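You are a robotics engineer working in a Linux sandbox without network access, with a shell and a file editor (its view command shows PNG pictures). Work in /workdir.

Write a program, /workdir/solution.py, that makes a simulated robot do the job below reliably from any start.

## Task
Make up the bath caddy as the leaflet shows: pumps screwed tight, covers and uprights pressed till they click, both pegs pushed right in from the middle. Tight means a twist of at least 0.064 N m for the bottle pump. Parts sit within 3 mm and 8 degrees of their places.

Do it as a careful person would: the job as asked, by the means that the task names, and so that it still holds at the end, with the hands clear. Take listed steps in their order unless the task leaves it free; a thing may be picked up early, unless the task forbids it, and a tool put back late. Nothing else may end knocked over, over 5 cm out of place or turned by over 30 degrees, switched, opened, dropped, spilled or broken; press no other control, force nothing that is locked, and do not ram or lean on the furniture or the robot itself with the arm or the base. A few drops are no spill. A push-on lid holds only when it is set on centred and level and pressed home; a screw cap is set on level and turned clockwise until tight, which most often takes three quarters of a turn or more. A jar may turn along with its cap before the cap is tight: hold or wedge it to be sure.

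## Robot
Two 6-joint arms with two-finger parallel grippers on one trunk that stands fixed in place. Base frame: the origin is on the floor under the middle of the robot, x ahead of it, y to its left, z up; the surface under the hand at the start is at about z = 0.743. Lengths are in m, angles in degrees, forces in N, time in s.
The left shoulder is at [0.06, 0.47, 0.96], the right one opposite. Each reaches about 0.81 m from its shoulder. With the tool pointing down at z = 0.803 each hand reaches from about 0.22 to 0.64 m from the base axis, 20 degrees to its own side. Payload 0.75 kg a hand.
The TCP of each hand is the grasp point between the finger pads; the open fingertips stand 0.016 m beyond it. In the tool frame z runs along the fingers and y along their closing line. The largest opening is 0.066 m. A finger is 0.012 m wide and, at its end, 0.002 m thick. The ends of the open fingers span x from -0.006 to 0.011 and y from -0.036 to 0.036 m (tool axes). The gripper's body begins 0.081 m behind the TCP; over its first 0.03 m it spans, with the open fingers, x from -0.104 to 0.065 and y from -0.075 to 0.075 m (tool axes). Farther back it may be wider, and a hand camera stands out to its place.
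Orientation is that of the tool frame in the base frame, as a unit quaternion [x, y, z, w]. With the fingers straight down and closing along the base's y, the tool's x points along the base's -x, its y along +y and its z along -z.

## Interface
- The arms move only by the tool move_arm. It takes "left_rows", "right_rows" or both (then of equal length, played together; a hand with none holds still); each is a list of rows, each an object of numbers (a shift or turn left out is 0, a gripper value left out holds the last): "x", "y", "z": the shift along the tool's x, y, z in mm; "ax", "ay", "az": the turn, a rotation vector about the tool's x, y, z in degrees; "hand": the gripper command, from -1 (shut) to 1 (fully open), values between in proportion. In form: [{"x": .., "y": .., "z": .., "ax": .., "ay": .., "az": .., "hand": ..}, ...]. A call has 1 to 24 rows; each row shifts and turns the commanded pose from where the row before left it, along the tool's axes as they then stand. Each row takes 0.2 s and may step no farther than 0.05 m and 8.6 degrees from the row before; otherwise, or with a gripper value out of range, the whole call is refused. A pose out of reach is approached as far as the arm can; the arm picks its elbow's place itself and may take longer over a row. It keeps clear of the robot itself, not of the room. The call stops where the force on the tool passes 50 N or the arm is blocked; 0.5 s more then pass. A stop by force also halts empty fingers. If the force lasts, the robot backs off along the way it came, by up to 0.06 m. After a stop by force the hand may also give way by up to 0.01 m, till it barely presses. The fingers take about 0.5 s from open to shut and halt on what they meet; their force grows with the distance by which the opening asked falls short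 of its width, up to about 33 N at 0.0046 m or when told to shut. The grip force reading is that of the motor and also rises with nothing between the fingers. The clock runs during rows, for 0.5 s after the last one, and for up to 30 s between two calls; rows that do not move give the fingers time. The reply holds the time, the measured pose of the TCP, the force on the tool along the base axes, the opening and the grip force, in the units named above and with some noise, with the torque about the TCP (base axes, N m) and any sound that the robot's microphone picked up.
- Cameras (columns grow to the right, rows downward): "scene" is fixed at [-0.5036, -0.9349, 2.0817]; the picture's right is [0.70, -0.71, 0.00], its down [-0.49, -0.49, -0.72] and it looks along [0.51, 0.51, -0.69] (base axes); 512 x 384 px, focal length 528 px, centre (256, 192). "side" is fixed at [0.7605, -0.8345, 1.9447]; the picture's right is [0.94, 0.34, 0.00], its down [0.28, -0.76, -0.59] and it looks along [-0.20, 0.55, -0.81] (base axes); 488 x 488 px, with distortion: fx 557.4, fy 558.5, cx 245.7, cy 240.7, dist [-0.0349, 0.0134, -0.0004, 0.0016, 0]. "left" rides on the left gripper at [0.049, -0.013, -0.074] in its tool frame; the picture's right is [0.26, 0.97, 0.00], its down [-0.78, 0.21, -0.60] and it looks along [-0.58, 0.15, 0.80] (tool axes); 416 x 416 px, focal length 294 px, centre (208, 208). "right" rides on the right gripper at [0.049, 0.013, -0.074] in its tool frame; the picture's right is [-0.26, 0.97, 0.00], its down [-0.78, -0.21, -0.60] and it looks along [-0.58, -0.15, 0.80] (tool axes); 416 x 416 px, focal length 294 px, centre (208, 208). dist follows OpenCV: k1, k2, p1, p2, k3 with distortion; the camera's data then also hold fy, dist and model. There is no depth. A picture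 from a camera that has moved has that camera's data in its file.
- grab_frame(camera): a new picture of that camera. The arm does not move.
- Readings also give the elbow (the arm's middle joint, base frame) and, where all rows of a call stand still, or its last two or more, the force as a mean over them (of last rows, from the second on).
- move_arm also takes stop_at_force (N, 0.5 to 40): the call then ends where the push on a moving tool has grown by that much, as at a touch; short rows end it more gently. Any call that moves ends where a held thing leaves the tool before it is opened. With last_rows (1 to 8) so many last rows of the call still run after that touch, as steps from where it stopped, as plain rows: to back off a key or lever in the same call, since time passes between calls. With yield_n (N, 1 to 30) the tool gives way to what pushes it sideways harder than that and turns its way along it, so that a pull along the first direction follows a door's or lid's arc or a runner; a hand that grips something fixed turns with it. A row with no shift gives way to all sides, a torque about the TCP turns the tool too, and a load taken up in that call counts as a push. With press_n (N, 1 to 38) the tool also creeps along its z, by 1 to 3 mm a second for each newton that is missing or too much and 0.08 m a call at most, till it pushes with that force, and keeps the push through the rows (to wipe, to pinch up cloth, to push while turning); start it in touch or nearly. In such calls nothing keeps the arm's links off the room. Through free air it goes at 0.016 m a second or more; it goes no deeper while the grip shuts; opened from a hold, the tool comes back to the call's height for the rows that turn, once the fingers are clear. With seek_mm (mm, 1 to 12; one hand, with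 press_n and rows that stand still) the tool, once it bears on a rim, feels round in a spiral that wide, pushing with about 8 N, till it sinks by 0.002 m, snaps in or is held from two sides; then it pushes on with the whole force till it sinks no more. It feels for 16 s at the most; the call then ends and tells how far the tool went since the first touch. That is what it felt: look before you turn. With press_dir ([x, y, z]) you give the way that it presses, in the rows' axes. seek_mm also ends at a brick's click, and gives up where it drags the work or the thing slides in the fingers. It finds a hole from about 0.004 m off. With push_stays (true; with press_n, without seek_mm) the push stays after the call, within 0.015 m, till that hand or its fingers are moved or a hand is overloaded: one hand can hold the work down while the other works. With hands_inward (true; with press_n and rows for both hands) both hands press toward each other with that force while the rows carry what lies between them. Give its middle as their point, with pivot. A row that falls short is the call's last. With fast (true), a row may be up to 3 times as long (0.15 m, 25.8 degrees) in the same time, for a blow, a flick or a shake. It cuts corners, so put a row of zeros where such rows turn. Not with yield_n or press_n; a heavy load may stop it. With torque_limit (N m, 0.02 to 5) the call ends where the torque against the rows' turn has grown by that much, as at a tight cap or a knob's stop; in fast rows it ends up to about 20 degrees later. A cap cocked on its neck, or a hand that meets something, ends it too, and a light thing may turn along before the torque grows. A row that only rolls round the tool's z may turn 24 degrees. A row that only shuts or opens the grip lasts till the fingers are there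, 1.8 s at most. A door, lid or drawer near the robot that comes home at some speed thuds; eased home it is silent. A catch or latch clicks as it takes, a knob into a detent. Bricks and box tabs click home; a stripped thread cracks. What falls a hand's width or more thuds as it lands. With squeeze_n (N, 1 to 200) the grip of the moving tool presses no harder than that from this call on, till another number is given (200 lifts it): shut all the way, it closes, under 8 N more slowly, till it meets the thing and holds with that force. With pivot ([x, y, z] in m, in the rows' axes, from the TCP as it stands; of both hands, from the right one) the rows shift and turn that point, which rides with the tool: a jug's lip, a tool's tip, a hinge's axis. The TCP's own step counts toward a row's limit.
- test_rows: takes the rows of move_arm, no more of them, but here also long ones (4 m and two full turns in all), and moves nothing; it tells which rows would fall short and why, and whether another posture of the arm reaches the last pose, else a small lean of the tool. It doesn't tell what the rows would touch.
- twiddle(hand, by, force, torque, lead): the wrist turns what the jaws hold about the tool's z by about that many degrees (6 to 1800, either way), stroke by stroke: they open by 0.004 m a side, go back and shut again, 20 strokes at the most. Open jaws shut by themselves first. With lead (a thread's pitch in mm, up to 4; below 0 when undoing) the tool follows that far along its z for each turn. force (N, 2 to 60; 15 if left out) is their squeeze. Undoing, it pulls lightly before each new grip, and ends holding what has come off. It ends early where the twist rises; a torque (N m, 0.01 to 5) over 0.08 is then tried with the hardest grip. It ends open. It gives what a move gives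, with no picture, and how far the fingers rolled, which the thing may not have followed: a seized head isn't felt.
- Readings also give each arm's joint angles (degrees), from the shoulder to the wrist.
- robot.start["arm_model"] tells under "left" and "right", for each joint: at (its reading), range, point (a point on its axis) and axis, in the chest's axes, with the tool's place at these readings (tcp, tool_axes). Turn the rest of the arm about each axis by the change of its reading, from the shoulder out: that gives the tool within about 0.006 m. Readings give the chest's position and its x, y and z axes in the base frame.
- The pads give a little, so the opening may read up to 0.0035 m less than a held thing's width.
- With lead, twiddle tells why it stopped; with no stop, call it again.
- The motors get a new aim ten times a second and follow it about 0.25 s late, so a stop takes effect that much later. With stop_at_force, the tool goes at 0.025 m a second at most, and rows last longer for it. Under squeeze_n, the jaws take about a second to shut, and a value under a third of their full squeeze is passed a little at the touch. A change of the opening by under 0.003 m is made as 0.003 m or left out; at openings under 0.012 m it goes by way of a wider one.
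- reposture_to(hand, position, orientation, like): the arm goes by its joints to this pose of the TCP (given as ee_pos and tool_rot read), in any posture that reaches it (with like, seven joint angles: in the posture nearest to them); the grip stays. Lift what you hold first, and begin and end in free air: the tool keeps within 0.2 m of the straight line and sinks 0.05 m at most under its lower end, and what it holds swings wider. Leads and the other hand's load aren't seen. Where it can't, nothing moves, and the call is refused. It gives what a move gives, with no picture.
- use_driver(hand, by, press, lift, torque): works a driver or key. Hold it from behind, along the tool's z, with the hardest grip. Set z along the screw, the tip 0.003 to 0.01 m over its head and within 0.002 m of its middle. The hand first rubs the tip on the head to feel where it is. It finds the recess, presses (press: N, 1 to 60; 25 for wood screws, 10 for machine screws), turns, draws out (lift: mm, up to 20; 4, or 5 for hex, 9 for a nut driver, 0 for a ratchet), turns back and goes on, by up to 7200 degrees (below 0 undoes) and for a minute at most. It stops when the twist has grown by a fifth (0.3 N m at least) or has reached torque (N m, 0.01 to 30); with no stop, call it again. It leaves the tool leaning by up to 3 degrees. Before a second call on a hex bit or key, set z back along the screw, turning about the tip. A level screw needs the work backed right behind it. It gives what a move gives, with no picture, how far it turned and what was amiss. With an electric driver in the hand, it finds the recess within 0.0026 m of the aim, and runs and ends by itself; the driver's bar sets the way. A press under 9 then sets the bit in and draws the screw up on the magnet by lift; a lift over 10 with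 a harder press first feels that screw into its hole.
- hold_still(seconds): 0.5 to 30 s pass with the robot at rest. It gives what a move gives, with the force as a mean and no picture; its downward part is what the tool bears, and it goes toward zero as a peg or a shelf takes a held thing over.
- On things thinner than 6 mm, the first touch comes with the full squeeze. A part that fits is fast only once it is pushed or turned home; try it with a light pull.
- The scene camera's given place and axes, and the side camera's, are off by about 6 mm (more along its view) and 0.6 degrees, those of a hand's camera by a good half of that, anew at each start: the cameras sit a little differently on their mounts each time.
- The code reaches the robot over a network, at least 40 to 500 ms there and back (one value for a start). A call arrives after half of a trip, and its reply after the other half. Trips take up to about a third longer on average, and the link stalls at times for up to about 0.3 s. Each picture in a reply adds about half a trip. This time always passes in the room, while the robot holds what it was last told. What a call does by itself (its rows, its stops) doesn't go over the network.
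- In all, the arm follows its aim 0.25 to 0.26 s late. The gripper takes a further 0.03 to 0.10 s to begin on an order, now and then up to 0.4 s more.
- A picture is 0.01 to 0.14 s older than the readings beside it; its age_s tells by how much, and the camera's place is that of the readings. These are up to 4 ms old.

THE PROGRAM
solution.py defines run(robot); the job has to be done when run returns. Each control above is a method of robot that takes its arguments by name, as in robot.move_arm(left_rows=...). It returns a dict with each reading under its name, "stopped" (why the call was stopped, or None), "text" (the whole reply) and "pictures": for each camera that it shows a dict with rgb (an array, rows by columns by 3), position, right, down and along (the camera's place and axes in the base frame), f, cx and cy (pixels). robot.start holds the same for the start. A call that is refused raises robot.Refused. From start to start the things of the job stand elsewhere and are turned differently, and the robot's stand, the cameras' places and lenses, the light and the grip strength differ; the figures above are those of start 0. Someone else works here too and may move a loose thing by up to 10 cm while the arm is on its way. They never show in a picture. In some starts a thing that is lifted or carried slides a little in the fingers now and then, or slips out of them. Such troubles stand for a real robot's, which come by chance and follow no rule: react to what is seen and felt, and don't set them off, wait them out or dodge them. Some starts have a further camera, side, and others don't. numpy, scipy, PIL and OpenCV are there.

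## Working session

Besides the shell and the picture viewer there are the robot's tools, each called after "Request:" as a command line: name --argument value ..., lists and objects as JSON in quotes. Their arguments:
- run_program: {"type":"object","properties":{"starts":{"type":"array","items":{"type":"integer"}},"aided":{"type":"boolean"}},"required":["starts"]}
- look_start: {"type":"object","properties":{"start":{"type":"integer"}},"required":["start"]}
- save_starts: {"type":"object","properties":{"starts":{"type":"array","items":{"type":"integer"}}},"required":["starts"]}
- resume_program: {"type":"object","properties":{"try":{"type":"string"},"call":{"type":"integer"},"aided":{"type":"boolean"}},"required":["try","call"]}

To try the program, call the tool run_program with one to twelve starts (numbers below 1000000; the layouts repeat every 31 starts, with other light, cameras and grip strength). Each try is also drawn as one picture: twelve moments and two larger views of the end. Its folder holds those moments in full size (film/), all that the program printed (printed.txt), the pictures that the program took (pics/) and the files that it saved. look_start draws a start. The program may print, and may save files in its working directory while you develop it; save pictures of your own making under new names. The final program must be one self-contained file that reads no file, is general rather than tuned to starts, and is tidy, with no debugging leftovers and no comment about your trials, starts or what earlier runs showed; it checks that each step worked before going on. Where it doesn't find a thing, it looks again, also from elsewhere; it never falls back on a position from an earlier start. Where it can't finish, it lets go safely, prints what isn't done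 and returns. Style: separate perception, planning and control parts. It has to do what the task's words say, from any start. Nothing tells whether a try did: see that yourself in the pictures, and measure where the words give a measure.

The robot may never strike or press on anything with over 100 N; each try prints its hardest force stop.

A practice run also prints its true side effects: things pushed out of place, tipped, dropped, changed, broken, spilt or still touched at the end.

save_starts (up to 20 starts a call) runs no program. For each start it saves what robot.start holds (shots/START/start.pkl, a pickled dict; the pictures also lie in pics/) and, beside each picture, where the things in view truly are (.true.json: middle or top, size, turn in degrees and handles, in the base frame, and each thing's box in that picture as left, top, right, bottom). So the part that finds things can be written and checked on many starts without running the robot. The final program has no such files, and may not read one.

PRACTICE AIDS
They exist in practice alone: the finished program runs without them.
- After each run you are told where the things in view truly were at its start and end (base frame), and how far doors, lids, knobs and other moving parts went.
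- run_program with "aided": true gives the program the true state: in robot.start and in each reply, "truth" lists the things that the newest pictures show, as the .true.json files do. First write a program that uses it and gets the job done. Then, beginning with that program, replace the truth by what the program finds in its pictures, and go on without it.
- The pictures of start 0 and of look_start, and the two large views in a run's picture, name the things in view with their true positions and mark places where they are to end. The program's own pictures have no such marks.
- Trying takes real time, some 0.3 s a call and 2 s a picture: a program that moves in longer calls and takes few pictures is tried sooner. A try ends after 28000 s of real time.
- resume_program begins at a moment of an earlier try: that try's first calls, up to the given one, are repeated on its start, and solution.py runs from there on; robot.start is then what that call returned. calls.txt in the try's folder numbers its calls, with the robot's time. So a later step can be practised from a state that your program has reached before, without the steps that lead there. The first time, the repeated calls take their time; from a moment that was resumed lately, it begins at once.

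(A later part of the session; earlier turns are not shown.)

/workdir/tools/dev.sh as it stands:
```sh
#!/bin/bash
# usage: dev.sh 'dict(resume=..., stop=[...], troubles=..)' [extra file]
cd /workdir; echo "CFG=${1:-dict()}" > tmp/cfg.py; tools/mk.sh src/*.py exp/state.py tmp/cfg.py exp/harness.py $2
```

```bash
cd /workdir && cat src/60_arm.py src/54_grasps.py
```

```text
# ======================================================================================================
# Control: one arm
# ======================================================================================================

FRICTION = np.array([0.3, 0.6, 0.45, 0.22, 0.15, 0.3])      # degrees by which a moving joint trails its aim
STIFFNESS = np.radians([43, 265, 227, 78, 37, 10.4])        # N m for each degree that it is held back
ROW_AXES = ("x", "y", "z", "ax", "ay", "az")
REST = {"x": 0.0}


def grip_row(opening):
    return {"hand": float(np.clip(2 * opening / FULL_OPENING - 1, -1, 1))}


def eased(hand, aims, pace):
    """Poses, one for each row, that lead through the postures at up to pace mm a row, easing in and out."""
    aims, marks = measure_path(hand, aims, pace, min(7.8, pace / 2))
    for count in itertools.count(1):
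        speeds = np.minimum(np.arange(count, 0, -1) ** 1.5 / 7, np.minimum(np.arange(count) + 0.5, 1))
        if speeds.sum() >= marks[-1]:
            return forward(hand, respace(aims, marks, np.cumsum(speeds) * marks[-1] / speeds.sum()))


class Arm:
    """Moves one tool to where it truly should be, allowing for the joints' give and friction."""

    def __init__(self, robot, hand, calibration):
        self.robot, self.hand, self.calibration = robot, hand, calibration
        self.bias, self.friction = np.zeros(6), FRICTION
        self.load = self.load_pose = None       # the thing in the fingers, and its pose in the tool's frame
        self.grasp = None                       # the tool's pose on that thing as it was planned
        self.lost = None                        # a load that has slipped out
        self.clicks = 0
        self.note(robot.start)
        self.anchor()

    @property
    def tool(self):
        return self.calibration.tool(self.motors)

    @property
    def posture(self):
        return self.motors + joint_step(self.hand, self.motors, forward(self.hand, self.motors), self.tool)

    @property
    def shut(self):
        return self.opening < MM

    @property
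    def torque(self):
        return abs(np.dot(self.reply[f"{self.hand}_wrist_torque"], self.tool[:3, 2]))

    def note(self, reply):
        self.reply = reply
        self.motors, self.opening = read_joints(self.hand, reply), reply[f"{self.hand}_opening"]
        heard = reply["text"].partition("heard:")[2]
        self.clicks += "click" in heard or "snap" in heard
        if self.load:
            self.load.pose = self.tool @ self.load_pose

    def outline(self):
        """Points all over the gripper and its load, in the tool's frame."""
        points = gripper_points(self.opening)
        return np.vstack([points, carry(self.load_pose, self.load.shape.skin)]) if self.load else points

    def aim_for(self, motors, way=0.0):
        """The command that brings the motors to these angles when they come the given way."""
        return motors - droop(self.hand, motors) + self.bias + self.friction * np.clip(way / 0.05, -1, 1)

    def anchor(self, aim=None):
        """Command a posture outright, by default the present one: rows let the command drift, and stops lose it."""
        self.aim, self.adrift = self.aim_for(self.motors) if aim is None else aim, 0
        pose = self.commanded = forward(self.hand, self.aim)
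        try:
            self.note(self.robot.reposture_to(hand=self.hand, position=pose[:3, 3].tolist(),
                                              orientation=Rotation.from_matrix(pose[:3, :3]).as_quat().tolist(),
                                              like=list(self.reply[f"{self.hand}_joint angles"])))
        except self.robot.Refused as refusal:
            print(f"The {self.hand} arm keeps its command: {refusal}")

    def rows_through(self, poses, axes=ROW_AXES):
        """Rows that take the command through the poses, rounded as the robot rounds them."""
        rows = []
        for pose in poses:
            step = unscrew(inverse(self.commanded) @ pose)
            step = np.r_[(step[:3] / MM).round(1), np.degrees(step[3:]).round(2)] * np.isin(ROW_AXES, axes)
            self.commanded = self.commanded @ screw(np.r_[step[:3] * MM, np.radians(step[3:])])
            rows.append(dict(zip(ROW_AXES, step.tolist())))
        return rows

    def play(self, rows, **options):
        """Play rows; returns why they were stopped, or None if they all ran."""
        for first in range(0, len(rows), 24):
            self.note(self.robot.move_arm(**{f"{self.hand}_rows": rows[first:first + 24]}, **options))
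            self.adrift += 1
            if self.reply["stopped"] or "out of reach" in self.reply["text"]:
                reason = self.reply["stopped"] or "out of reach"
                self.anchor()
                return reason
        return None

    def send(self, rows, **options):
        reason = self.play(rows, **options)
        if self.load and (self.shut or "left the tool" in str(reason)):
            self.lost, self.load = self.load, None
            self.jaws(self.opening + 10 * MM)       # the fingers may have shut on something else
            raise Trouble(f"the {self.lost.kind.name} has slipped out of the fingers")
        if reason:
            raise Trouble(f"the {self.hand} arm was stopped ({reason})")

    def command(self, aims, pace, rest=1, opening=None):
        rows = self.rows_through(eased(self.hand, np.vstack([self.aim, *aims]), pace))
        if opening:
            rows[len(rows) // 2].update(grip_row(opening))
        self.aim = aims[-1]
        self.send(rows + [REST] * rest)

    def follow(self, postures, pace=40.0, free=True, opening=None):
        """Pass through the postures; in free air, learn from where the joints come to rest."""
        path = [self.motors] + [self.calibration.motors_for(q) for q in postures]
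        aims = [self.aim_for(motors, motors - before) for before, motors in zip(path, path[1:])]
        self.command(aims, pace, opening=opening)
        if free:
            if self.adrift > 5:
                self.anchor(self.aim)
            way = path[-1] - path[-2]
            self.learn(path[-1], np.sign(way) * (np.abs(way) > 0.05))

    def learn(self, motors, way):
        """Correct the joints' bias and friction by how far the driven ones have missed."""
        miss = np.abs(way) * np.clip(motors - self.motors, -0.4, 0.4)
        self.bias = np.clip(self.bias + 0.15 * miss, -1.2, 1.2)
        self.friction = np.clip(self.friction + 0.1 * miss * way, 0.3 * FRICTION, 2 * FRICTION)

    def line(self, start, goal):
        """Postures on the straight way between two poses."""
        gap = pose_gap(start, goal)
        count = 1 + int(max(np.linalg.norm(gap[:3]) / 0.008, np.linalg.norm(gap[3:]) / 0.05))
        postures = posture(self.hand, blend(start, goal, np.r_[0.15, 1:count + 1] / count))
        if joint_margin(postures[-1]) < -5 or np.abs(postures[-1] - self.motors).max() > 150:
            raise Trouble(f"the {self.hand} arm does not reach")
        return postures[joint_margin(postures) > -99]

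    def glide(self, *goals, pace=15.0, free=True):
        """Go straight from pose to pose."""
        self.follow(np.vstack([self.line(*leg) for leg in zip((self.tool, *goals), goals)]), pace, free)

    def rise(self, way):
        """Go straight by a way, or by as much of it as the arm reaches."""
        goals = shift(*np.outer(way, np.linspace(0.1, 1, 10))) @ self.tool
        count = int(np.cumprod(joint_margin(posture(self.hand, goals)) > -4.5).sum())
        if count:
            self.glide(goals[count - 1])

    def settle(self, goal, points, tolerance, tries=3):
        """Nudge the joints until points that ride with the tool are, seen from above, where the goal has them."""
        motors = self.calibration.motors_for(self.line(goal, goal)[-1])
        for _ in range(tries):
            miss = (carry(self.tool, points) - carry(goal, points)) * [1, 1, 0.4]
            if np.linalg.norm(miss, axis=-1).max() < tolerance:
                break
            way = motors - self.motors
            way = np.sign(way) * (np.abs(way) > [0.03, 0.06, 0.05, 0.06, 0.06, 0.1])
            self.command([self.aim_for(motors, way)], 5.0)
            self.learn(motors, way)

    def bear_down(self, pose, force):
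        """Push straight down with a force on what the fingertips touch at that pose, by aiming beyond it."""
        motors = self.calibration.motors_for(self.line(pose, pose)[-1])
        push = -force * UP
        torque = np.degrees(jacobian(self.hand, motors)).T @ np.r_[push, np.cross(pose[:3, 2] * FINGERTIP, push)]
        self.command([self.aim_for(motors, torque) + torque / STIFFNESS], 5.0, rest=2)

    def relax(self):
        self.command([self.aim_for(self.motors)], 10.0, rest=0)

    def roll(self, angle, pace, lead=0.0, **options):
        """Roll the tool clockwise about its z, advancing lead mm a turn; returns why that was stopped, or None."""
        angles = np.linspace(0, angle, int(abs(angle) / pace) + 2)[1:]
        poses = self.commanded @ turn("z", angles) @ shift(z=lead * MM * angles / 360)
        rolled = self.aim + [0, 0, 0, 0, 0, angle]
        self.aim = rolled + joint_step(self.hand, rolled, forward(self.hand, rolled), poses[-1])
        return self.play(self.rows_through(poses, ("z", "az")), **options)

    def jaws(self, opening, squeeze=200):
        """Open the fingers that wide, or with 0 shut them on a thing with the given squeeze."""
        self.send([grip_row(opening)] + [REST] * (1 if opening else 3), squeeze_n=squeeze)

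    def look(self):
        picture = self.robot.grab_frame(camera=self.hand)["pictures"][self.hand]
        return View(picture, self.hand, self.motors, self.opening).locate(self.calibration)
# ======================================================================================================
# Planning: grasps, and moves by way of the table
# ======================================================================================================

PAD = np.array([3.5, 0, 8]) * MM        # the spot between the pads where a thing is held
FINGERTIP = 16.6 * MM
CLOSING = {"x": turn("z", 90), "y": np.eye(4), "z": turn("x", 90)}
SPARES = (24, 15, 9, 5)                 # millimetres by which the fingers may open wider than a thing
TABLE_RISE = 0.05


@dataclass(eq=False)
class Hold:
    """A way for a hand to meet a thing at some pose."""
    hand: str
    grasp: int              # holds with the same hand and grasp have the thing the same way in the fingers
    tool: np.ndarray
    posture: np.ndarray
    above: np.ndarray       # the posture from which the tool comes down in a straight line
    width: float
    cost: float
    opening: float = None   # how wide the fingers can open there, once that has been worked out

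    @property
    def way_up(self):
        return (forward(self.hand, self.above) - self.tool)[:3, 3]


def leaning(frame, leans):
    """Tool poses that close along the frame's y, come down its z or lean from it, and face either way."""
    return np.array([frame @ turn("y", lean) @ TOOL_DOWN @ turn("z", flip) for lean in leans for flip in (0, 180)])


@functools.cache
def grasps(kind, scale):
    """The tool's poses on a thing, with the width held and a cost for each."""
    rows = []
    for pinch, shallow in itertools.product(kind.pinches, (0, 1)):
        frame = shift(*np.array(pinch.point) * MM * scale) @ turn("z", pinch.spin) @ CLOSING[pinch.axis]
        leans = range(-60, 61, 15) if pinch.sunk else range(0, 360 if kind.period == 360 else 181, 15)
        width = pinch.width * MM * scale
        rows += [(tool, width, pinch.cost + 0.6 * shallow)
                 for tool in leaning(frame, leans) @ shift(*-PAD - shallow * 4 * MM * UP)
                 if pinch.sunk or kind.shape.distance(carry(tool, gripper_points(width + 2 * MM))).min() > 0]
    return tuple(np.array(column) for column in zip(*rows))


def reachable(tools, names, widths, costs, rise, least_margin=1.0):
    """The holds at those of the tool poses that an arm can come down on from rise higher."""
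    costs = costs + 0.5 * (angle_between(tools[:, :3, 2], -UP) / 45) ** 2 + 4 * np.abs(tools[:, 2, 1])
    costs = costs + np.clip(-tools[:, 2, 0], 0, 1)          # the camera sees little from the lower side
    ways = UP - tools[:, :3, 1] * tools[:, 2:3, 1] * (np.abs(tools[:, 2:3, 1]) > 0.15)     # up along the pads' faces
    stages = np.array([shift(*(height * ways / ways[:, 2:]).T) @ tools for height in (0, rise / 2, rise)])
    found = []
    for hand in HANDS:
        low, _, high = postures = posture(hand, stages)
        margin, sweep = joint_margin(postures).min(0), np.abs(high - low).max(1)
        total = costs + np.interp(margin, (-2, 1, 10), (4, 0.9, 0)) + sweep / 100 + np.abs(low[:, 3]) / 400
        found += [Hold(hand, names[i], tools[i], low[i], high[i], widths[i], total[i])
                  for i in np.flatnonzero((margin > least_margin) & (sweep < 57 - 2 * least_margin))]
    return found


def grasps_at(world, kind, pose):
    """The tool poses, from above, on a thing at a pose, with the number, width and cost of each one's grasp."""
    tools, widths, costs = grasps(kind, world.scale)
    poses = alike(kind, pose)
    slopes = np.einsum("pk,gkj->pgj", poses[:, 2, :3], tools[:, :3, :3])
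    p, g = np.nonzero((np.abs(slopes[..., 1]) < 0.6) & (slopes[..., 2] < 0.05))
    return poses[p] @ tools[g], g, widths[g], costs[g]


def holds(world, kind, pose, rise, least_margin=1.0):
    """All the ways in which the hands reach a thing at a pose, whatever may be in the way."""
    return reachable(*grasps_at(world, kind, pose), rise, least_margin)


def skewed_holds(world, thing, rise):
    """Holds that meet a thing askew, so that it has to turn into line as the fingers shut."""
    tools, names, widths, costs = grasps_at(world, thing.kind, thing.pose)
    found = []
    for lean, spin in itertools.product(range(-30, 31, 10), range(-45, 46, 15)):
        skew = about(PAD, turn("z", spin) @ turn("x", lean))
        slant = angle_between(skew[:3, 1], [0, 1, 0])
        needed = (widths + 16 * MM * np.sin(np.radians(slant))) / np.cos(np.radians(slant))
        fit = needed < FULL_OPENING - 5 * MM
        found += reachable(tools[fit] @ skew, names[fit], needed[fit], costs[fit] + 1 + slant / 5, rise, -2.0)
    found = sorted(found, key=lambda hold: hold.cost)[:3000]
    return [hold for hold in found
            if thing is world.base or thing.distance(carry(hold.tool, gripper_points(hold.width + 4 * MM))).min() > 0]


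def vet(world, found, obstacles, spares=SPARES, least_room=0.3):
    """Choose how wide the fingers open at each hold, and add to its cost what the lack of room is worth."""
    for hand in {hold.hand for hold in found}:
        group = [hold for hold in found if hold.hand == hand]
        postures, widths = np.array([hold.posture for hold in group]), np.array([hold.width for hold in group])
        rooms, openings = np.full(len(group), -np.inf), widths.copy()
< truncated lines 290-298 >
...gaps > -25]
        for stage, opening in ((postures, widths), (np.array([hold.above for hold in group]), openings)):
            rooms = np.minimum(rooms, 2 * clearance(world, hand, stage, gripper_points(opening), obstacles) / MM)
        for hold, room, opening in zip(group, rooms, openings):
            hold.opening = opening
            hold.cost += (max(8 - room, 0) / 4) ** 2 if room > least_room else np.inf


def best_of_each_grasp(world, found, obstacles):
    """For each hand and grasp the cheapest of the holds that has room."""
    waiting, best = sorted(found, key=lambda hold: hold.cost), {}
    while waiting:
        vet(world, waiting[:150], obstacles)
        for hold in waiting[:150]:
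            best[hold.hand, hold.grasp] = min(best.get((hold.hand, hold.grasp), hold), hold, key=lambda hold: hold.cost)
        bound = min(hold.cost for hold in best.values()) + 9
        waiting = [hold for hold in waiting[150:] if hold.cost <= min(bound, best.get((hold.hand, hold.grasp), hold).cost)]
    return [hold for hold in best.values() if hold.cost < np.inf]


def best_pair(takes, leaves):
    """The cheapest way to take a thing and leave it with the same grasp: its cost and the two holds."""
    cheapest = {(hold.hand, hold.grasp): hold for hold in sorted(takes, key=lambda hold: -hold.cost)}
    pairs = ((cheapest.get((leave.hand, leave.grasp)), leave) for leave in leaves)
    return min(((take.cost + leave.cost, take, leave) for take, leave in pairs if take),
               key=lambda pair: pair[0], default=(np.inf, None, None))


@dataclass
class Move:
    """The first leg of the cheapest way to bring a thing somewhere."""
    thing: Thing
    take: Hold
    destination: np.ndarray
    cost: float
    final: bool


def best_chain(world, thing, chains, bound=np.inf):
    """The best of some chains of stations, each with a cost of its own; holds are vetted only when they lead."""
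    queue = sorted((cost, i) for i, (cost, _) in enumerate(chains))
    while queue and queue[0][0] < bound:
        estimate, i = heapq.heappop(queue)
        own_cost, stations = chains[i]
        legs = [best_pair(*pair) for pair in zip(stations, stations[1:])]
        cost = own_cost + sum(leg[0] for leg in legs)
        if cost <= estimate + 0.3:
            unvetted = {hold: None for leg in legs for hold in leg[1:] if hold.opening is None}
            if not unvetted:
                _, take, leave = legs[0]
                destination = leave.tool @ inverse(grasps(thing.kind, world.scale)[0][leave.grasp])
                return Move(thing, take, destination, cost, len(legs) == 1)
            vet(world, list(unvetted), world.others(thing))
        heapq.heappush(queue, (cost, i))
    return None


def free_poses(world, thing, rests, count):
    """Random poses on the mat, within easy reach, that leave a thing clear of all else, and well clear if they can."""
    rng, tries, obstacles = world.rng, 25 * count, [*world.others(thing), FAR_SIDE]
    attitudes = np.array([resting_pose(thing.kind, rest, world.scale) for rest in rests])
    roomy, cramped = [], []
    for _ in range(6):
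        spots = np.c_[rng.uniform(0.26, 0.7, tries), rng.uniform(-0.6, 0.6, tries), np.full(tries, world.table)]
        poses = shift(*spots.T) @ turn("z", rng.uniform(0, 360, tries)) @ rng.choice(attitudes, tries)
        poses = poses[reach_to(spots) < 0.69]
        points = carry(poses, thing.shape.skin[::len(thing.shape.skin) // 50])
        gaps = np.minimum(distance_to(obstacles, points, 0.04), -world.mat.distance(points)).min(1)
        roomy += list(poses[gaps > 0.028])
        cramped += list(poses[(gaps > 0.016) & (gaps <= 0.028)])
        if len(roomy) >= count:
            break
    return (roomy + cramped)[:count]


def table_rests(thing):
    """The ways in which a thing may safely be left on the table."""
    rests = [rest for rest in thing.kind.rests if not rest.hidden]
    if thing.kind.name in ("pump", "upright"):
        return rests[:1] + [rest for rest in rests[1:] if rest is thing.rest and rest.firm]
    return rests


def pick_rise(thing):
    """How far a thing is lifted straight up, to come out of any rack."""
    return 0.08 if thing.kind.name in ("pump", "upright") and thing.pose[2, 2] > 0.7 else TABLE_RISE


def least_cost(found):
    return min((hold.cost for hold in found), default=np.inf)


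def takes_of(world, thing, skewed=False):
    """The holds by which a thing can be picked up; those that have failed on it cost more."""
    rise = pick_rise(thing)
    found = skewed_holds(world, thing, rise) if skewed else holds(world, thing.kind, thing.pose, rise, -2.0)
    for hold in found:
        hold.cost += 0.7 * world.failures[thing.kind, hold.hand, hold.grasp]
    return best_of_each_grasp(world, found, world.others(thing))


def plan_move(world, thing, takes, goal, rise):
    """A move of a thing to the goal, or to a spot on the table from which a new grasp gets it there."""
    leaves = best_of_each_grasp(world, holds(world, thing.kind, goal, rise), world.others(thing))
    direct = best_chain(world, thing, [(0, (takes, leaves))])
    bound = direct.cost if direct else np.inf
    if 3.5 + least_cost(takes) + least_cost(leaves) >= bound:
        return direct
    for count in (150, 700):
        stops = [(np.linalg.norm(pose[:3, 3] - thing.middle), holds(world, thing.kind, pose, TABLE_RISE))
                 for pose in free_poses(world, thing, table_rests(thing), count)]
        move = best_chain(world, thing, [(3 + way, (takes, stop, leaves)) for way, stop in stops], bound) or direct
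        if move:
            return move
    firsts = sorted(stops, key=lambda stop: best_pair(takes, stop[1])[0])[:30]
    seconds = sorted(stops, key=lambda stop: best_pair(stop[1], leaves)[0])[:30]
    return best_chain(world, thing, [(6 + way, (takes, stop, then, leaves))
                                     for way, stop in firsts + stops[:20] for _, then in seconds + stops[20:40]])


def plan_clearing(world, thing, coming, skewed):
    """A move of a thing to a free spot nearby, where some coming things will leave room to take it again."""
    takes = takes_of(world, thing, skewed)
    rests = [thing.rest] if thing.rest in table_rests(thing) else table_rests(thing)
    with world.supposing(coming):
        stops = free_poses(world, thing, rests, 150) if takes else []
        return best_chain(world, thing, [(4 * np.linalg.norm(pose[:3, 3] - thing.middle),
                                          (takes, holds(world, thing.kind, pose, TABLE_RISE))) for pose in stops])


def will_be_hemmed_in(world, thing):
    """Whether a part lies so near the base that it will be hard to take once its turn has come."""
    if world.base.distance(thing.middle) > 0.17:
        return False
    with world.supposing(gone=world.loose):
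        cost = least_cost(takes_of(world, thing))
        with world.supposing(world.parts_before(thing)):
            return least_cost(takes_of(world, thing)) >= max(5.0, cost + 2)


def plan_sidestep(world, arm):
    """The level shift, mostly none, that frees a load from under the leaflet, or a peg from its hole."""
    thing, leaflet = arm.load, world.named("leaflet")
    if thing.kind.name == "peg" and distance_to(world.named("upright"), thing.corners, 1.0).min() < MM:
        return -0.03 * unit(thing.pose[:3, 0] * [1, 1, 0])
    shadow = carry(thing.pose, thing.shape.skin) * [1, 1, 0] + (world.table + MM) * UP
    if distance_to(leaflet, shadow, 0.01).min() > 0.006:
        return np.zeros(3)
    steps = np.vstack([circle(2 * length, 0, 24) for length in np.arange(0.01, 0.08, 0.01)])
    covered = np.mean(0.01 - distance_to(leaflet, steps[:, None] + shadow, 0.01), 1)
    gaps = distance_to(world.others(thing, *leaflet), steps[:, None] + carry(arm.tool, arm.outline()), 0.003).min(1)
    beyond_reach = joint_margin(posture(arm.hand, shift(*steps.T) @ arm.tool)) < -2
    return steps[np.argmin(np.linalg.norm(steps, axis=1) + 3 * np.sqrt(covered) - 10 * gaps + beyond_reach)]


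def in_the_way(world, thing, found):
    """The loose things that keep the fingers from the best of some holds on a thing, and the room that it needs."""
    loose = [other for other in world.loose if other is not thing]
    found = best_of_each_grasp(world, found, world.others(thing, *loose))
    if not found:
        return [], []
    hold = min(found, key=lambda hold: hold.cost)
    points = np.vstack(carry(forward(hold.hand, np.array([hold.posture, hold.above])), gripper_points(hold.opening)))
    room = solid("room", np.vstack([points, points * [1, 1, 0]]) / MM)
    return [other for other in loose if room_from(world, [other], points).min() < 3 * MM], [room]


def best_hold(world, candidates, obstacles, spares):
    """The cheapest of some holds once they are vetted; it may use up the margins of the gripper's outline."""
    waiting, vetted = sorted(candidates, key=lambda hold: hold.cost), []
    while waiting and waiting[0].cost < least_cost(vetted):
        vet(world, waiting[:50], obstacles, spares, -4.0)
        vetted, waiting = vetted + waiting[:50], waiting[50:]
    if least_cost(vetted) == np.inf:
        raise Trouble("the hand does not get there")
    return min(vetted, key=lambda hold: hold.cost)


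def plain_holds(tools, width, rise, costs=0.0, hands=HANDS):
    found = reachable(tools, np.zeros(len(tools)), np.full(len(tools), width), costs, rise, -2.0)
    return [hold for hold in found if hold.hand in hands]


def plan_leave(world, arm, poses, rise):
    """A hold at which an arm leaves its load, just as it sits in the fingers, at the nearest of some poses."""
    thing = arm.load
    tools = np.reshape([alike(thing.kind, pose) for pose in poses], (-1, 4, 4)) @ inverse(arm.load_pose)
    ways = np.linalg.norm(tools[:, :3, 3] - thing.middle, axis=1)
    return best_hold(world, plain_holds(tools, arm.opening + MM, rise, 4 * ways, [arm.hand]), world.others(thing), SPARES)


def plan_unloading(world, arm):
    """A pose on the table at which an arm can leave its load: flat if the grasp allows, else nearly so."""
    flat = [rest.attitude for rest in arm.load.kind.rests if not rest.hidden]
    tipped = [turn("y", lean) @ TOOL_DOWN @ arm.load_pose for lean in (-45, 45)]
    for attitudes, lift in itertools.product((flat[:1], flat, tipped), (0, 6, 14)):
        poses = free_poses(world, arm.load, [Rest(attitude, lift=lift) for attitude in attitudes], 100)
        with contextlib.suppress(Trouble):
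            return plan_leave(world, arm, poses, TABLE_RISE).tool @ arm.load_pose
    raise Trouble(f"there is no room to put the {arm.load.kind.name} down")


def plan_press(world, thing):
    """A hold at which the fingertips stand on the middle of a thing's top."""
    top = thing.pose @ shift(z=thing.shape.corners[:, 2].max())
    tools = np.vstack([leaning(frame, range(-50, 51, 10)) for frame in alike(thing.kind, top)])
    lower_edge = PAD[0] - 5 * MM * np.clip(tools[:, 2, 0] / 0.15, -1, 1)
    width = 15 * MM if thing.kind.name == "cover" else 11 * MM
    return best_hold(world, plain_holds(tools @ shift(-lower_edge, 0, -FINGERTIP), width, 0.035), world.others(thing), (1,))


def plan_squeeze(world, peg):
    """A hold at which the fingers close on a peg's head and the far side of its tenon, over the peg's point."""
    seat, size = world.seat(peg.place), MM * world.scale
    gap = max(0.0, -(inverse(seat) @ peg.pose)[0, 3])
    middle = min(-5.1 * size - min(gap, 3 * MM) / 2, 28 * MM - gap - 21.8 * size)
    tools = leaning(seat @ shift(middle, 0, 10 * size) @ CLOSING["x"], range(-60, 61, 10)) @ shift(-PAD[0], 0, -FINGERTIP)
    tools = shift(z=5 * MM * np.abs(tools[:, 2, 0])) @ tools
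    width = 2 * (middle + gap + 21.8 * size)
    return best_hold(world, plain_holds(tools, width, 0.035), world.others(*world.caddy), (16,))


def plan_stroke(world, pump):
    """A hold on a pump's collar from straight above, and how far the wrist can then turn clockwise."""
    hand = nearer_hand(pump.middle)
    tool = shift(*carry(pump.pose, [0, 0, 65.5 * MM * world.scale]) + FINGERTIP * UP) @ TOOL_DOWN
    tools = tool @ turn("z", np.arange(-160, 161, 10) - np.nan_to_num(posture(hand, tool)[5]))
    width, spare = 26 * MM * world.scale, 16
    clear = clearance(world, hand, posture(hand, tools), gripper_points(width + spare * MM),
                      world.others(*world.caddy)) > 0.004
    stretches, _ = ndimage.label(clear)
    longest = np.flatnonzero(clear & (stretches == np.bincount(stretches, clear).argmax()))
    if len(longest) < 8:
        return None, 0.0
    hold = best_hold(world, plain_holds(tools[longest[:1]], width, 0.047, hands=[hand]), [], (spare,))
    return hold, 10.0 * (len(longest) - 1)


def in_the_way_of_turning(world, pump):
    """The loose things that the gripper would sweep as it turns over a pump, and the room that it needs."""
    room = solid("room", drum(290, 110, 400), pose=pump.pose)
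    return [thing for thing in world.loose if room.distance(thing.corners).min() < 0], [room]


def stations_for_base(world):
    """Places for the base from which a hand can screw on every pump, best first, with the loose things in the way."""
    base = world.base
    x, y, spin = (grid.ravel() for grid in np.meshgrid(np.arange(0.3, 0.53, 0.008), np.arange(-0.2, 0.201, 0.008),
                                                       np.arange(-120, 121, 5)))
    poses = np.vstack([[base.pose], shift(x, y, world.table) @ turn("z", heading(base.pose[:, 0]) + spin)])
    necks = carry(poses, np.array([(*pocket, 0) for pocket in BOTTLE_POCKETS.values()]) * MM * world.scale)
    reach = reach_to(necks).max(1)
    wrist_reach = reach_to(carry(poses, [[-0.24, 0, 0], [0.24, 0, 0]])).max(1)      # the uprights come from the ends
    overhang = world.mat.distance(carry(poses, base.shape.corners[::2])).max(1)
    aside = np.abs(poses[:, 1, 3])              # far to one side, the other hand no longer reaches the base
    costs = (np.r_[0, 2 + np.abs(spin) / 120] + 3 * np.linalg.norm(poses[:, :3, 3] - base.pose[:3, 3], axis=1)
             + 2 * poses[:, 0, 0] ** 2 + 6 * aside + 12 * np.abs(poses[:, 0, 3] - 0.4)
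             + np.interp(aside, (0.06, 0.11), (0, 6))
             + np.dot([80, 40, 40], np.clip([reach - 0.555, wrist_reach - 0.56, overhang + 0.01], 0, 1)))
    fit = (reach < 0.587) & (overhang < 0.025)
    poses, costs, others = poses[fit], costs[fit], world.others(base)
    half, to_base = base.shape.corners.max(0)[:2], inverse(poses)
    gaps = np.array([(np.abs(carry(to_base, carry(thing.pose, thing.shape.skin[::3]))[..., :2]) - half).max(-1).min(-1)
                     for thing in others])
    fixed = np.array([[thing in world.fixtures] for thing in others])
    costs += np.where(gaps < 0.01, np.where(fixed, np.inf, 2.5), np.clip(1 - gaps / 0.025, 0, 1)).sum(0)
    return [(poses[i], [thing for thing, gap in zip(others, gaps[:, i]) if gap < 0.01])
            for i in np.argsort(costs)[:1500] if costs[i] < np.inf]
```

```bash
cd /workdir && sleep 200; cat tmp/plans.txt | cut -c1-220 | head -80; ps aux | grep plan.py | head -4 | cut -c1-50,150-
```

```text
agent    13644  0.0  0.0   3528  2412 ?        S  
agent    13890 85.5  5.3 520232 216388 ?       R  /plan.py 028_start11
agent    13891 67.8  5.1 515680 211752 ?       R  /plan.py 011_start1
agent    13898  0.0  0.0   4320  2648 ?        S  
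```

```bash
cd /workdir && sleep 75; cat tmp/plans.txt | cut -c1-220 | head -80; ps aux | grep plan.py | head -4 | cut -c1-50,150-; tools/dev.sh 'dict(troubles=14)'; python tools/lint.py solution.py
```

```text
043_start80: sur [handle]R0 [orange soap]R0 [base]L0 bot:L15 pum:L31 pum:L31(3/10):L46 pum:L32(4/7) cov:L0(0/6):L45 upr:R48(7/8) y2 t41
043_start99: sur [blue bottle]R0 [cover]L0 [base]R45 soa [upright]R75(6/8):R48(10/15) bot:L60(5/9) pum:L15(5/13):L46 pum:L18(10/20):L46 cov:L45 upr PUSH(upr 3) PUSH(upr 4):R15(2/11):R15 peg:R0 y0 t45
043_start60: sur [black soap]R0 [cover]L0 [base]R15 soa:R45(6/7) bot:L45(4/7) pum:L1:L31 pum:L30(5/11):L46 pum:L20(6/13):L46 cov:L0:L45 peg:R15 y-1 t41
043_start34: sur [orange soap]R15 [base]L30 bot:L45(4/7) pum:L17 pum:L22(3/9):L46 pum:L39(6/15):L46 cov:L33 upr:R30(8/17):R15 peg:R0 y-3 t33
043_start64: sur [cover]L0 [base]R15 tok:R60(5/7) bot:R45 pum:L30 pum:L21(4/7) cov:L15 upr PUSH(upr 3) PUSH(upr 2) PUSH(upr 1):R30(2/11):R60 peg:R0 y-2 t96
043_start110: sur [handle]R0 [base]L45 soa:L45(2/8) bot:L15 pum:L19(4/7) pum !no plan pum !no plan y1 t45
042_start81: sur bot:L15 pum:L48 pum:L4:L46 cov:R15 cov:L0:R30 upr:R15(4/15):R45 peg:R0 y-8 t35
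042_start40: sur [base]L15 bot:L0 pum:L32 pum:L29(5/15):L46 cov:L0:L45 upr:R30(5/15):R45 peg:R0 y-1 t31
042_start39: sur [black soap]R0 [base]L15 soa:R36(8/9) bot:L60(6/14):L15 pum:L30(0/6):L31 pum:L15:L31 pum:L7:L31 cov:L0 upr PUSH(upr 3):R15(2/13):R30(4/8) peg:R0(0/6):R30 y1 t40
040_start5: sur [base]R0 bot:L0 bot:L45(5/9) pum:L30 pum:L18(4/12):L46 pum:L29(5/15):L46 cov:L30 peg:R15 y-4 t28
040_start10: sur [base]L15 soa:R30(7/11) bot:L0 pum:L3 cov:L15:L30 peg:R0 y3 t33
038_start4: sur [pink bottle]L0 [orange soap]R0 [base]R30 bot:L0 pum:L0 pum:L19(4/12):L46 cov:L47 upr PUSH(upr 3):R60 upr:R0(3/7) y-5 t56
038_start7: sur [base]L15 PUSH(upr 3) PUSH(upr 1) bot:L0 pum:L15:L46 pum:L15(1/7):L46 cov:L45 upr:R15(3/12):R45 peg:R0 y-1 t85
037_start30: sur [handle]R0 [base]R45 soa [upright]R60:R45(4/7) bot:L45(4/8) bot:L45(4/7) pum:L2:L31 pum:L6(0/6):L46 pum:L15(1/6):L46 cov:L15 han:R0 peg:R0:R15 y-2 t37
037_start54: sur [handle]R0 [base]L15 PUSH(upr 3) bot:L0 pum:L23 pum:L2(1/6):L46 pum:L34(5/8) cov:L15 upr:L45(6/8) peg:R0(0/6):R30 y0 t56
036_start28: sur [orange soap]L0 [base]R30 bot:L0 pum:L22 pum:L6(2/8):L31 pum:L22(4/6) pum:L21(5/13):L46 cov:L45 upr:L45(6/17):R30(4/14):R45 upr:L0(1/10):L45 y-4 t39
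036_start27: sur [orange soap]R0 [base]L30 bot:L0 pum:L31 pum:L14(5/13):L46 cov:L0:L30 upr:R15 y-5 t37
036_start26: sur [base]L30 bot:L0 pum:L1 pum:L20(4/10):L31 cov:L30 upr:R30(5/7) y-2 t40
036_start25: sur [base]L0 [upright]L30(6/11) soa:R41(11/14) bot:L0 pum:L16(5/12):L31/250 pum:L33(7/9) pum [cover]L15:L35(7/15):L31 cov:R21 upr:L0(2/6) peg:R15 y3 t60
036_start24: sur [handle]R0 [base]L0 bot:L30 pum:L15 pum:L35(6/14):L46 cov:L0 upr:R15(1/9):R30 peg:R30 y0 t59
032_start22: sur [base]L15 [upright]L45(6/12) bot:L0 pum:L21 pum:L32(4/10):L46 pum:L9(3/11):L46 pum:L30(6/14):L46 cov:L0:L45 upr:L30 peg:R0:R15 y-2 t59
032_start21: sur [orange soap]R0 [base]L15 soa:R45(4/8) bot:L30 pum:L29(2/9):L46 pum:L30(4/10):L46 cov:L47 upr PUSH(upr 3):R15(2/11):R15 peg:R15 y0 t64
032_start20: sur [cover]L0 [base]R15 bot:L15 pum:L15 pum:R30(3/9):R46 pum:L1(3/11):L46 pum:L21(7/16):L46 cov:L30 peg:R0 y-1 t70
028_start16: sur [base]R0 tok:R45(5/6) bot:R30 pum:L15:L46 pum:L27(4/10):L46 cov:L0:L45 upr:R30(3/13):R15 peg:R0 y-5 t62
028_start14: sur [base]L15 bot:L15 bot:L45(3/7) pum:L31 cov:L15 upr PUSH(upr 4):L30 upr:R0(5/10) peg:R0:R30 y1 t65
028_start15: sur [black soap]R0 [cover]L15 [cover]R0 [base]R15 bot:L30 bot:L60(4/11):L30 bot [upright]R75:R45 pum:L14(6/15):L46 pum:L29(4/11):L46 pum:L30(7/13):L46 cov:L0:L45 upr PUSH(upr 2) PUSH(upr 2):R30 peg:R0 y-1 t1
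028_start12: sur [base]L15 bot:L15 pum:L1 cov:L15 upr:R30 peg:R0 y-3 t42
028_start13: sur [pink bottle]L0 [cover]L0 [base]R0 bot:L15 pum:L31 pum:R46(5/7) cov:L30 upr:R30(2/11):R15 peg:R0 y-5 t62
028_start11: sur [pink bottle]L0 [black soap]R0 [base]R15 bot:L0 pum:L31 pum:L20(4/12):L46 cov:L47 peg:R30 y-2 t58
011_start1: sur [base]L15 bot:L15 pum:L17 pum:L34(4/7) cov:L30 upr:R15(4/13):R30 peg:R0 y-2 t58
011_start0: sur [base]R0 bot:L0 pum:L5:L31 pum:L30(6/12):L46 cov:L30 upr:R30(3/13):R15(2/12):R45 peg:R0 y-4 t52
agent    13921  0.0  0.0   4320  2600 ?        S  
```

Request:
run_program --starts '[130,141,111,65,46,85]'

```text
start 130: the program ran to its end; ended at 2298 s after 1076 calls; force stops 0; side effects: caddy green on the floor; picture: runs/044_start130/film.png
truly, at the start (base frame, m): caddy base middle [0.579, -0.076, 0.762], turned -88.0 degrees; blue refill bottle middle [0.458, -0.069, 0.79], turned 87.0 degrees; pink refill bottle middle [0.446, 0.4, 0.79], turned -167.0 degrees; green refill bottle middle [0.759, 0.206, 0.79], turned -59.0 degrees; yellow refill bottle middle [0.631, 0.286, 0.79], turned 113.0 degrees; orange wrapped soap middle [0.41, -0.198, 0.777], turned -28.0 degrees; black wrapped soap middle [0.724, -0.12, 0.777], turned 171.0 degrees; wooden bath token middle [0.69, -0.412, 0.785], turned -87.0 degrees; caddy handle middle [0.48, -0.395, 0.755], turned -108.0 degrees; locking peg middle [0.58, -0.496, 0.757], turned -107.0 degrees; locking peg middle [0.607, -0.31, 0.757], turned -15.0 degrees; bottle pump middle [0.634, 0.405, 0.761], turned -7.0 degrees; clear pump cover middle [0.461, 0.088, 0.767], turned -62.0 degrees; bottle pump middle [0.518, 0.284, 0.761], turned 172.0 degrees; clear pump cover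 middle [0.43, 0.181, 0.767], turned 10.0 degrees; bottle pump middle [0.543, 0.211, 0.801], turned -24.0 degrees
truly, at the end (base frame, m): caddy base middle [0.398, -0.001, 0.762], turned -88.0 degrees; blue refill bottle middle [0.431, 0.058, 0.796], turned -177.0 degrees; pink refill bottle middle [0.436, -0.058, 0.796], turned -88.0 degrees; green refill bottle middle [0.297, 0.091, 0.029], turned -103.0 degrees; yellow refill bottle middle [0.365, -0.06, 0.796], turned 1.0 degrees; orange wrapped soap middle [0.434, 0.001, 0.783], turned 92.0 degrees; black wrapped soap middle [0.362, -0.002, 0.783], turned -87.0 degrees; wooden bath token middle [0.398, -0.001, 0.787], turned -88.0 degrees; caddy handle middle [0.48, -0.395, 0.755], turned -108.0 degrees; locking peg middle [0.58, -0.496, 0.757], turned -107.0 degrees; locking peg middle [0.607, -0.31, 0.757], turned -15.0 degrees; bottle pump middle [0.634, 0.405, 0.761], turned -7.0 degrees; clear pump cover middle [0.397, 0.318, 0.767], turned -17.0 degrees; bottle pump middle [0.518, 0.284, 0.761], turned 172.0 degrees; clear pump cover middle [0.43, 0.181, 0.767], turned 10.0 degrees; bottle pump middle [0.543, 0.211, 0.801], turned -24.0 degrees
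done 6 of 20; troubles 15 cpu 391

start 141: the program ran to its end; ended at 1676 s after 797 calls; force stops 0; side effects: none; picture: runs/044_start141/film.png
truly, at the start (base frame, m): caddy base middle [0.538, 0.026, 0.747], turned -90.0 degrees; blue refill bottle middle [0.649, 0.372, 0.778], turned 66.0 degrees; pink refill bottle middle [0.685, 0.267, 0.778], turned -153.0 degrees; green refill bottle middle [0.445, 0.507, 0.778], turned -134.0 degrees; yellow refill bottle middle [0.385, 0.344, 0.778], turned -156.0 degrees; orange wrapped soap middle [0.67, 0.105, 0.764], turned -133.0 degrees; black wrapped soap middle [0.467, -0.156, 0.764], turned -97.0 degrees; wooden bath token middle [0.632, -0.341, 0.772], turned -92.0 degrees; caddy handle middle [0.364, -0.164, 0.739], turned -94.0 degrees; locking peg middle [0.49, -0.407, 0.741], turned 103.0 degrees; locking peg middle [0.516, -0.249, 0.741], turned 11.0 degrees; bottle pump middle [0.545, 0.49, 0.752], turned -148.0 degrees; clear pump cover middle [0.397, 0.205, 0.752], turned -43.0 degrees; clear pump cover middle [0.473, 0.275, 0.759], turned -75.0 degrees; bottle pump middle [0.612, 0.268, 0.746], turned 160.0 degrees; clear pump cover middle [0.469, 0.35, 0.752], turned -97.0 degrees
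truly, at the end (base frame, m): caddy base middle [0.395, 0.011, 0.747], turned -91.0 degrees; blue refill bottle middle [0.436, 0.075, 0.784], turned -2.0 degrees; pink refill bottle middle [0.434, -0.055, 0.784], turned 178.0 degrees; green refill bottle middle [0.356, 0.076, 0.784], turned -93.0 degrees; yellow refill bottle middle [0.355, -0.054, 0.784], turned -91.0 degrees; orange wrapped soap middle [0.435, 0.01, 0.77], turned -91.0 degrees; black wrapped soap middle [0.356, 0.011, 0.77], turned 89.0 degrees; wooden bath token middle [0.395, 0.011, 0.775], turned -91.0 degrees; caddy handle middle [0.357, -0.282, 0.739], turned -92.0 degrees; locking peg middle [0.49, -0.407, 0.741], turned 103.0 degrees; locking peg middle [0.516, -0.249, 0.741], turned 11.0 degrees; bottle pump middle [0.436, 0.075, 0.806], turned 116.0 degrees; clear pump cover middle [0.397, 0.205, 0.752], turned -43.0 degrees; bottle pump middle [0.587, 0.348, 0.746], turned -4.0 degrees; clear pump cover middle [0.473, 0.275, 0.759], turned -75.0 degrees; bottle pump middle [0.356, 0.076, 0.806], turned 156.0 degrees
done 10 of 20; troubles 15 cpu 289

start 111: the program ran to its end; ended at 2471 s after 1077 calls; force stops 0; side effects: none; picture: runs/044_start111/film.png
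truly, at the start (base frame, m): caddy base middle [0.435, 0.109, 0.754], turned -3.0 degrees; blue refill bottle middle [0.613, 0.432, 0.786], turned -75.0 degrees; pink refill bottle middle [0.619, 0.232, 0.786], turned -15.0 degrees; green refill bottle middle [0.691, 0.496, 0.786], turned 31.0 degrees; yellow refill bottle middle [0.643, 0.133, 0.786], turned 88.0 degrees; orange wrapped soap middle [0.321, -0.009, 0.771], turned 176.0 degrees; black wrapped soap middle [0.327, -0.188, 0.771], turned -137.0 degrees; wooden bath token middle [0.616, -0.269, 0.78], turned -89.0 degrees; caddy handle middle [0.447, -0.13, 0.746], turned -78.0 degrees; locking peg middle [0.534, -0.344, 0.748], turned -158.0 degrees; locking peg middle [0.544, -0.156, 0.748], turned 58.0 degrees; bottle pump middle [0.434, 0.535, 0.753], turned -166.0 degrees; clear pump cover middle [0.348, 0.328, 0.76], turned 2.0 degrees; bottle pump middle [0.449, 0.41, 0.753], turned 19.0 degrees; clear pump cover middle [0.414, 0.348, 0.767], turned -89.0 degrees; bottle pump middle [0.481, 0.335, 0.797], turned 9.0 degrees
truly, at the end (base frame, m): caddy base middle [0.395, 0.013, 0.754], turned 82.0 degrees; blue refill bottle middle [0.346, -0.048, 0.793], turned 172.0 degrees; pink refill bottle middle [0.364, 0.085, 0.793], turned 82.0 degrees; green refill bottle middle [0.427, -0.059, 0.793], turned -98.0 degrees; yellow refill bottle middle [0.445, 0.073, 0.793], turned -8.0 degrees; orange wrapped soap middle [0.354, 0.018, 0.778], turned 82.0 degrees; black wrapped soap middle [0.436, 0.007, 0.778], turned -98.0 degrees; wooden bath token middle [0.395, 0.013, 0.783], turned -98.0 degrees; caddy handle middle [0.395, 0.013, 0.91], turned 82.0 degrees; locking peg middle [0.379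, -0.097, 0.926], turned -98.0 degrees; locking peg middle [0.412, 0.123, 0.926], turned 82.0 degrees; bottle pump middle [0.346, -0.048, 0.815], turned 154.0 degrees; clear pump cover middle [0.364, 0.085, 0.846], turned 57.0 degrees; bottle pump middle [0.427, -0.059, 0.815], turned 129.0 degrees; clear pump cover middle [0.346, -0.048, 0.846], turned 20.0 degrees; bottle pump middle [0.364, 0.085, 0.815], turned -21.0 degrees
done 20 of 20; troubles 2 cpu 244

start 65: the program ran to its end; ended at 2438 s after 1116 calls; force stops 0; side effects: none; picture: runs/044_start65/film.png
truly, at the start (base frame, m): caddy base middle [0.47, -0.002, 0.745], turned -92.0 degrees; blue refill bottle middle [0.624, 0.004, 0.776], turned -99.0 degrees; pink refill bottle middle [0.398, 0.195, 0.776], turned 121.0 degrees; green refill bottle middle [0.627, 0.256, 0.776], turned -16.0 degrees; yellow refill bottle middle [0.733, 0.279, 0.776], turned -25.0 degrees; orange wrapped soap middle [0.349, -0.041, 0.762], turned -75.0 degrees; black wrapped soap middle [0.58, -0.147, 0.762], turned 166.0 degrees; wooden bath token middle [0.584, -0.374, 0.77], turned -96.0 degrees; caddy handle middle [0.315, -0.249, 0.737], turned -92.0 degrees; locking peg middle [0.421, -0.311, 0.74], turned -63.0 degrees; locking peg middle [0.429, -0.395, 0.74], turned 100.0 degrees; bottle pump middle [0.536, 0.475, 0.745], turned 126.0 degrees; clear pump cover middle [0.335, 0.116, 0.751], turned -176.0 degrees; bottle pump middle [0.49, 0.321, 0.745], turned 139.0 degrees; clear pump cover middle [0.449, 0.256, 0.757], turned -96.0 degrees; bottle pump middle [0.507, 0.239, 0.745], turned 176.0 degrees
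truly, at the end (base frame, m): caddy base middle [0.408, -0.03, 0.745], turned -76.0 degrees; blue refill bottle middle [0.43, 0.039, 0.782], turned -76.0 degrees; pink refill bottle middle [0.46, -0.083, 0.782], turned -166.0 degrees; green refill bottle middle [0.355, 0.021, 0.782], turned -76.0 degrees; yellow refill bottle middle [0.385, -0.1, 0.782], turned -77.0 degrees; orange wrapped soap middle [0.446, -0.021, 0.768], turned 104.0 degrees; black wrapped soap middle [0.372, -0.039, 0.768], turned -76.0 degrees; wooden bath token middle [0.409, -0.03, 0.773], turned -76.0 degrees; caddy handle middle [0.408, -0.03, 0.892], turned 104.0 degrees; locking peg middle [0.384, 0.071, 0.906], turned 103.0 degrees; locking peg middle [0.433, -0.132, 0.906], turned -76.0 degrees; bottle pump middle [0.43, 0.039, 0.802], turned 41.0 degrees; clear pump cover middle [0.385, -0.1, 0.832], turned -179.0 degrees; bottle pump middle [0.355, 0.021, 0.802], turned -166.0 degrees; clear pump cover middle [0.43, 0.039, 0.832], turned -113.0 degrees; bottle pump middle [0.385, -0.1, 0.802], turned 95.0 degrees
done 20 of 20; troubles 1 cpu 232

start 46: the program ran to its end; ended at 2895 s after 1265 calls; force stops 0; side effects: none; picture: runs/044_start46/film.png
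truly, at the start (base frame, m): caddy base middle [0.48, -0.079, 0.75], turned 89.0 degrees; blue refill bottle middle [0.727, 0.316, 0.779], turned 15.0 degrees; pink refill bottle middle [0.643, 0.005, 0.779], turned 157.0 degrees; green refill bottle middle [0.339, 0.256, 0.779], turned -28.0 degrees; yellow refill bottle middle [0.632, -0.072, 0.779], turned -155.0 degrees; orange wrapped soap middle [0.762, -0.456, 0.765], turned -166.0 degrees; black wrapped soap middle [0.323, -0.055, 0.765], turned -10.0 degrees; wooden bath token middle [0.601, -0.428, 0.773], turned -91.0 degrees; caddy handle middle [0.359, -0.398, 0.742], turned -87.0 degrees; locking peg middle [0.44, -0.387, 0.744], turned -54.0 degrees; locking peg middle [0.56, -0.477, 0.744], turned 103.0 degrees; bottle pump middle [0.662, 0.144, 0.749], turned 144.0 degrees; clear pump cover middle [0.318, 0.011, 0.755], turned -9.0 degrees; bottle pump middle [0.584, 0.125, 0.749], turned -6.0 degrees; clear pump cover middle [0.422, 0.094, 0.755], turned 88.0 degrees; bottle pump middle [0.558, 0.137, 0.749], turned -33.0 degrees
truly, at the end (base frame, m): caddy base middle [0.391, -0.009, 0.75], turned 94.0 degrees; blue refill bottle middle [0.423, 0.054, 0.784], turned -86.0 degrees; pink refill bottle middle [0.433, -0.066, 0.784], turned -175.0 degrees; green refill bottle middle [0.349, 0.048, 0.784], turned 94.0 degrees; yellow refill bottle middle [0.359, -0.073, 0.784], turned -85.0 degrees; orange wrapped soap middle [0.428, -0.006, 0.771], turned -86.0 degrees; black wrapped soap middle [0.354, -0.011, 0.771], turned -85.0 degrees; wooden bath token middle [0.391, -0.009, 0.776], turned -86.0 degrees; caddy handle middle [0.39, -0.009, 0.89], turned -86.0 degrees; locking peg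 middle [0.383, 0.091, 0.904], turned 94.0 degrees; locking peg middle [0.398, -0.109, 0.904], turned -86.0 degrees; bottle pump middle [0.349, 0.048, 0.804], turned -71.0 degrees; clear pump cover middle [0.423, 0.054, 0.833], turned -144.0 degrees; bottle pump middle [0.433, -0.066, 0.804], turned 78.0 degrees; clear pump cover middle [0.359, -0.073, 0.833], turned 164.0 degrees; bottle pump middle [0.359, -0.073, 0.804], turned 65.0 degrees
done 20 of 20; troubles 1 cpu 307

start 85: the program ran to its end; ended at 3749 s after 1456 calls; force stops 0; side effects: none; picture: runs/044_start85/film.png
truly, at the start (base frame, m): caddy base middle [0.494, 0.047, 0.745], turned 159.0 degrees; blue refill bottle middle [0.341, 0.329, 0.774], turned -59.0 degrees; pink refill bottle middle [0.306, 0.186, 0.774], turned 86.0 degrees; green refill bottle middle [0.509, 0.498, 0.774], turned -178.0 degrees; yellow refill bottle middle [0.686, 0.355, 0.774], turned -137.0 degrees; orange wrapped soap middle [0.477, -0.274, 0.761], turned -145.0 degrees; black wrapped soap middle [0.313, -0.172, 0.761], turned 87.0 degrees; wooden bath token middle [0.561, -0.335, 0.769], turned -93.0 degrees; caddy handle middle [0.374, -0.222, 0.738], turned -95.0 degrees; locking peg middle [0.301, -0.418, 0.74], turned -75.0 degrees; locking peg middle [0.514, -0.436, 0.74], turned -3.0 degrees; bottle pump middle [0.64, 0.481, 0.744], turned 163.0 degrees; clear pump cover middle [0.377, 0.215, 0.75], turned 116.0 degrees; bottle pump middle [0.62, 0.269, 0.744], turned -82.0 degrees; clear pump cover middle [0.305, 0.242, 0.756], turned -94.0 degrees; bottle pump middle [0.449, 0.336, 0.75], turned 124.0 degrees
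truly, at the end (base frame, m): caddy base middle [0.394, 0.001, 0.745], turned 88.0 degrees; blue refill bottle middle [0.433, 0.059, 0.78], turned 87.0 degrees; pink refill bottle middle [0.427, -0.061, 0.78], turned 88.0 degrees; green refill bottle middle [0.359, 0.062, 0.78], turned -92.0 degrees; yellow refill bottle middle [0.354, -0.057, 0.78], turned 177.0 degrees; orange wrapped soap middle [0.43, 0.0, 0.767], turned 87.0 degrees; black wrapped soap middle [0.357, 0.003, 0.767], turned -92.0 degrees; wooden bath token middle [0.394, 0.002, 0.771], turned -92.0 degrees; caddy handle middle [0.393, 0.002, 0.886], turned -92.0 degrees; locking peg middle [0.389, -0.099, 0.9], turned -93.0 degrees; locking peg middle [0.398, 0.101, 0.9], turned 88.0 degrees; bottle pump middle [0.427, -0.061, 0.8], turned -180.0 degrees; clear pump cover middle [0.433, 0.059, 0.828], turned 76.0 degrees; bottle pump middle [0.433, 0.059, 0.8], turned 83.0 degrees; clear pump cover middle [0.354, -0.057, 0.828], turned 99.0 degrees; bottle pump middle [0.354, -0.057, 0.8], turned 177.0 degrees
done 20 of 20; troubles 1 cpu 1074
```

```bash
cd /workdir; tools/brief 044_start130 70 | cut -c1-200; echo; tools/brief 044_start141 60 | cut -c1-200
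```

```text
202 427s ===== front black soap cpu 105 real 508
219 474s MOVE black soap right 136 final cost 10.1 14.3 at [721.7 -118.1 775.4] tilt 48.4 q [32 66 43 -24 25 -130]
230 493s TROUBLE the black soap is askew in the fingers
345 702s ===== front left green bottle cpu 132 real 709
345 702s MOVE green bottle left 190 final cost 4.85 8.86 at [756.2 207.1 788.7] tilt 60.0 q [-27 66 43 61 27 -72]
350 714s TROUBLE the fingers have met something at the green bottle
351 716s MOVE green bottle left 190 final cost 5.54 9.54 at [756.4 207.5 788.6] tilt 60.0 q [-27 65 44 61 27 -72]
373 765s    >> heard: thud, thud | stopped in row 9 (left hand): the held thing left the tool
374 766s TROUBLE the right arm was stopped (stopped in row 9 (left hand): the held thing left the tool; the commanded pose is now 
376 771s TROUBLE the green bottle has slipped out of the fingers
394 808s TROUBLE search
459 942s TROUBLE search
528 1099s TROUBLE search
593 1237s TROUBLE search
658 1379s TROUBLE search
751 1585s ===== front left green bottle cpu 270 real 1394
725 1528s MOVE yellow bottle left 2 final cost 0.15 0.29 at [628.2 287.6 788.7] tilt 15.0 q [-22 52 58 12 60 129]
751 1585s TROUBLE search
814 1718s TROUBLE search
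879 1864s TROUBLE search
945 2013s TROUBLE search
1011 2156s TROUBLE search
1076 2298s TROUBLE search

514 1070s ===== front left pump cpu 133 real 1149
514 1070s MOVE pump left 10 final cost 2.92 4.83 at [611.4 266 745.2] tilt 16.4 q [-13 65 42 -17 73 99]
521 1088s TROUBLE the fingers have met something at the pump
597 1261s ===== front right pump cpu 139 real 1398
522 1090s MOVE pump left 36 final cost 3.14 5.64 at [611.1 265.1 743.9] tilt 16.0 q [-13 65 42 -17 74 99]
597 1261s TROUBLE no plan
612 1292s TROUBLE no plan
627 1326s TROUBLE no plan
643 1358s TROUBLE no plan
659 1394s TROUBLE no plan
674 1424s TROUBLE no plan
689 1455s TROUBLE no plan
704 1485s TROUBLE no plan
704 1485s ===== front right pump cpu 222 real 1672
720 1516s TROUBLE no plan
735 1547s TROUBLE no plan
750 1578s TROUBLE no plan
766 1612s TROUBLE no plan
781 1646s TROUBLE no plan
797 1676s TROUBLE no plan
```

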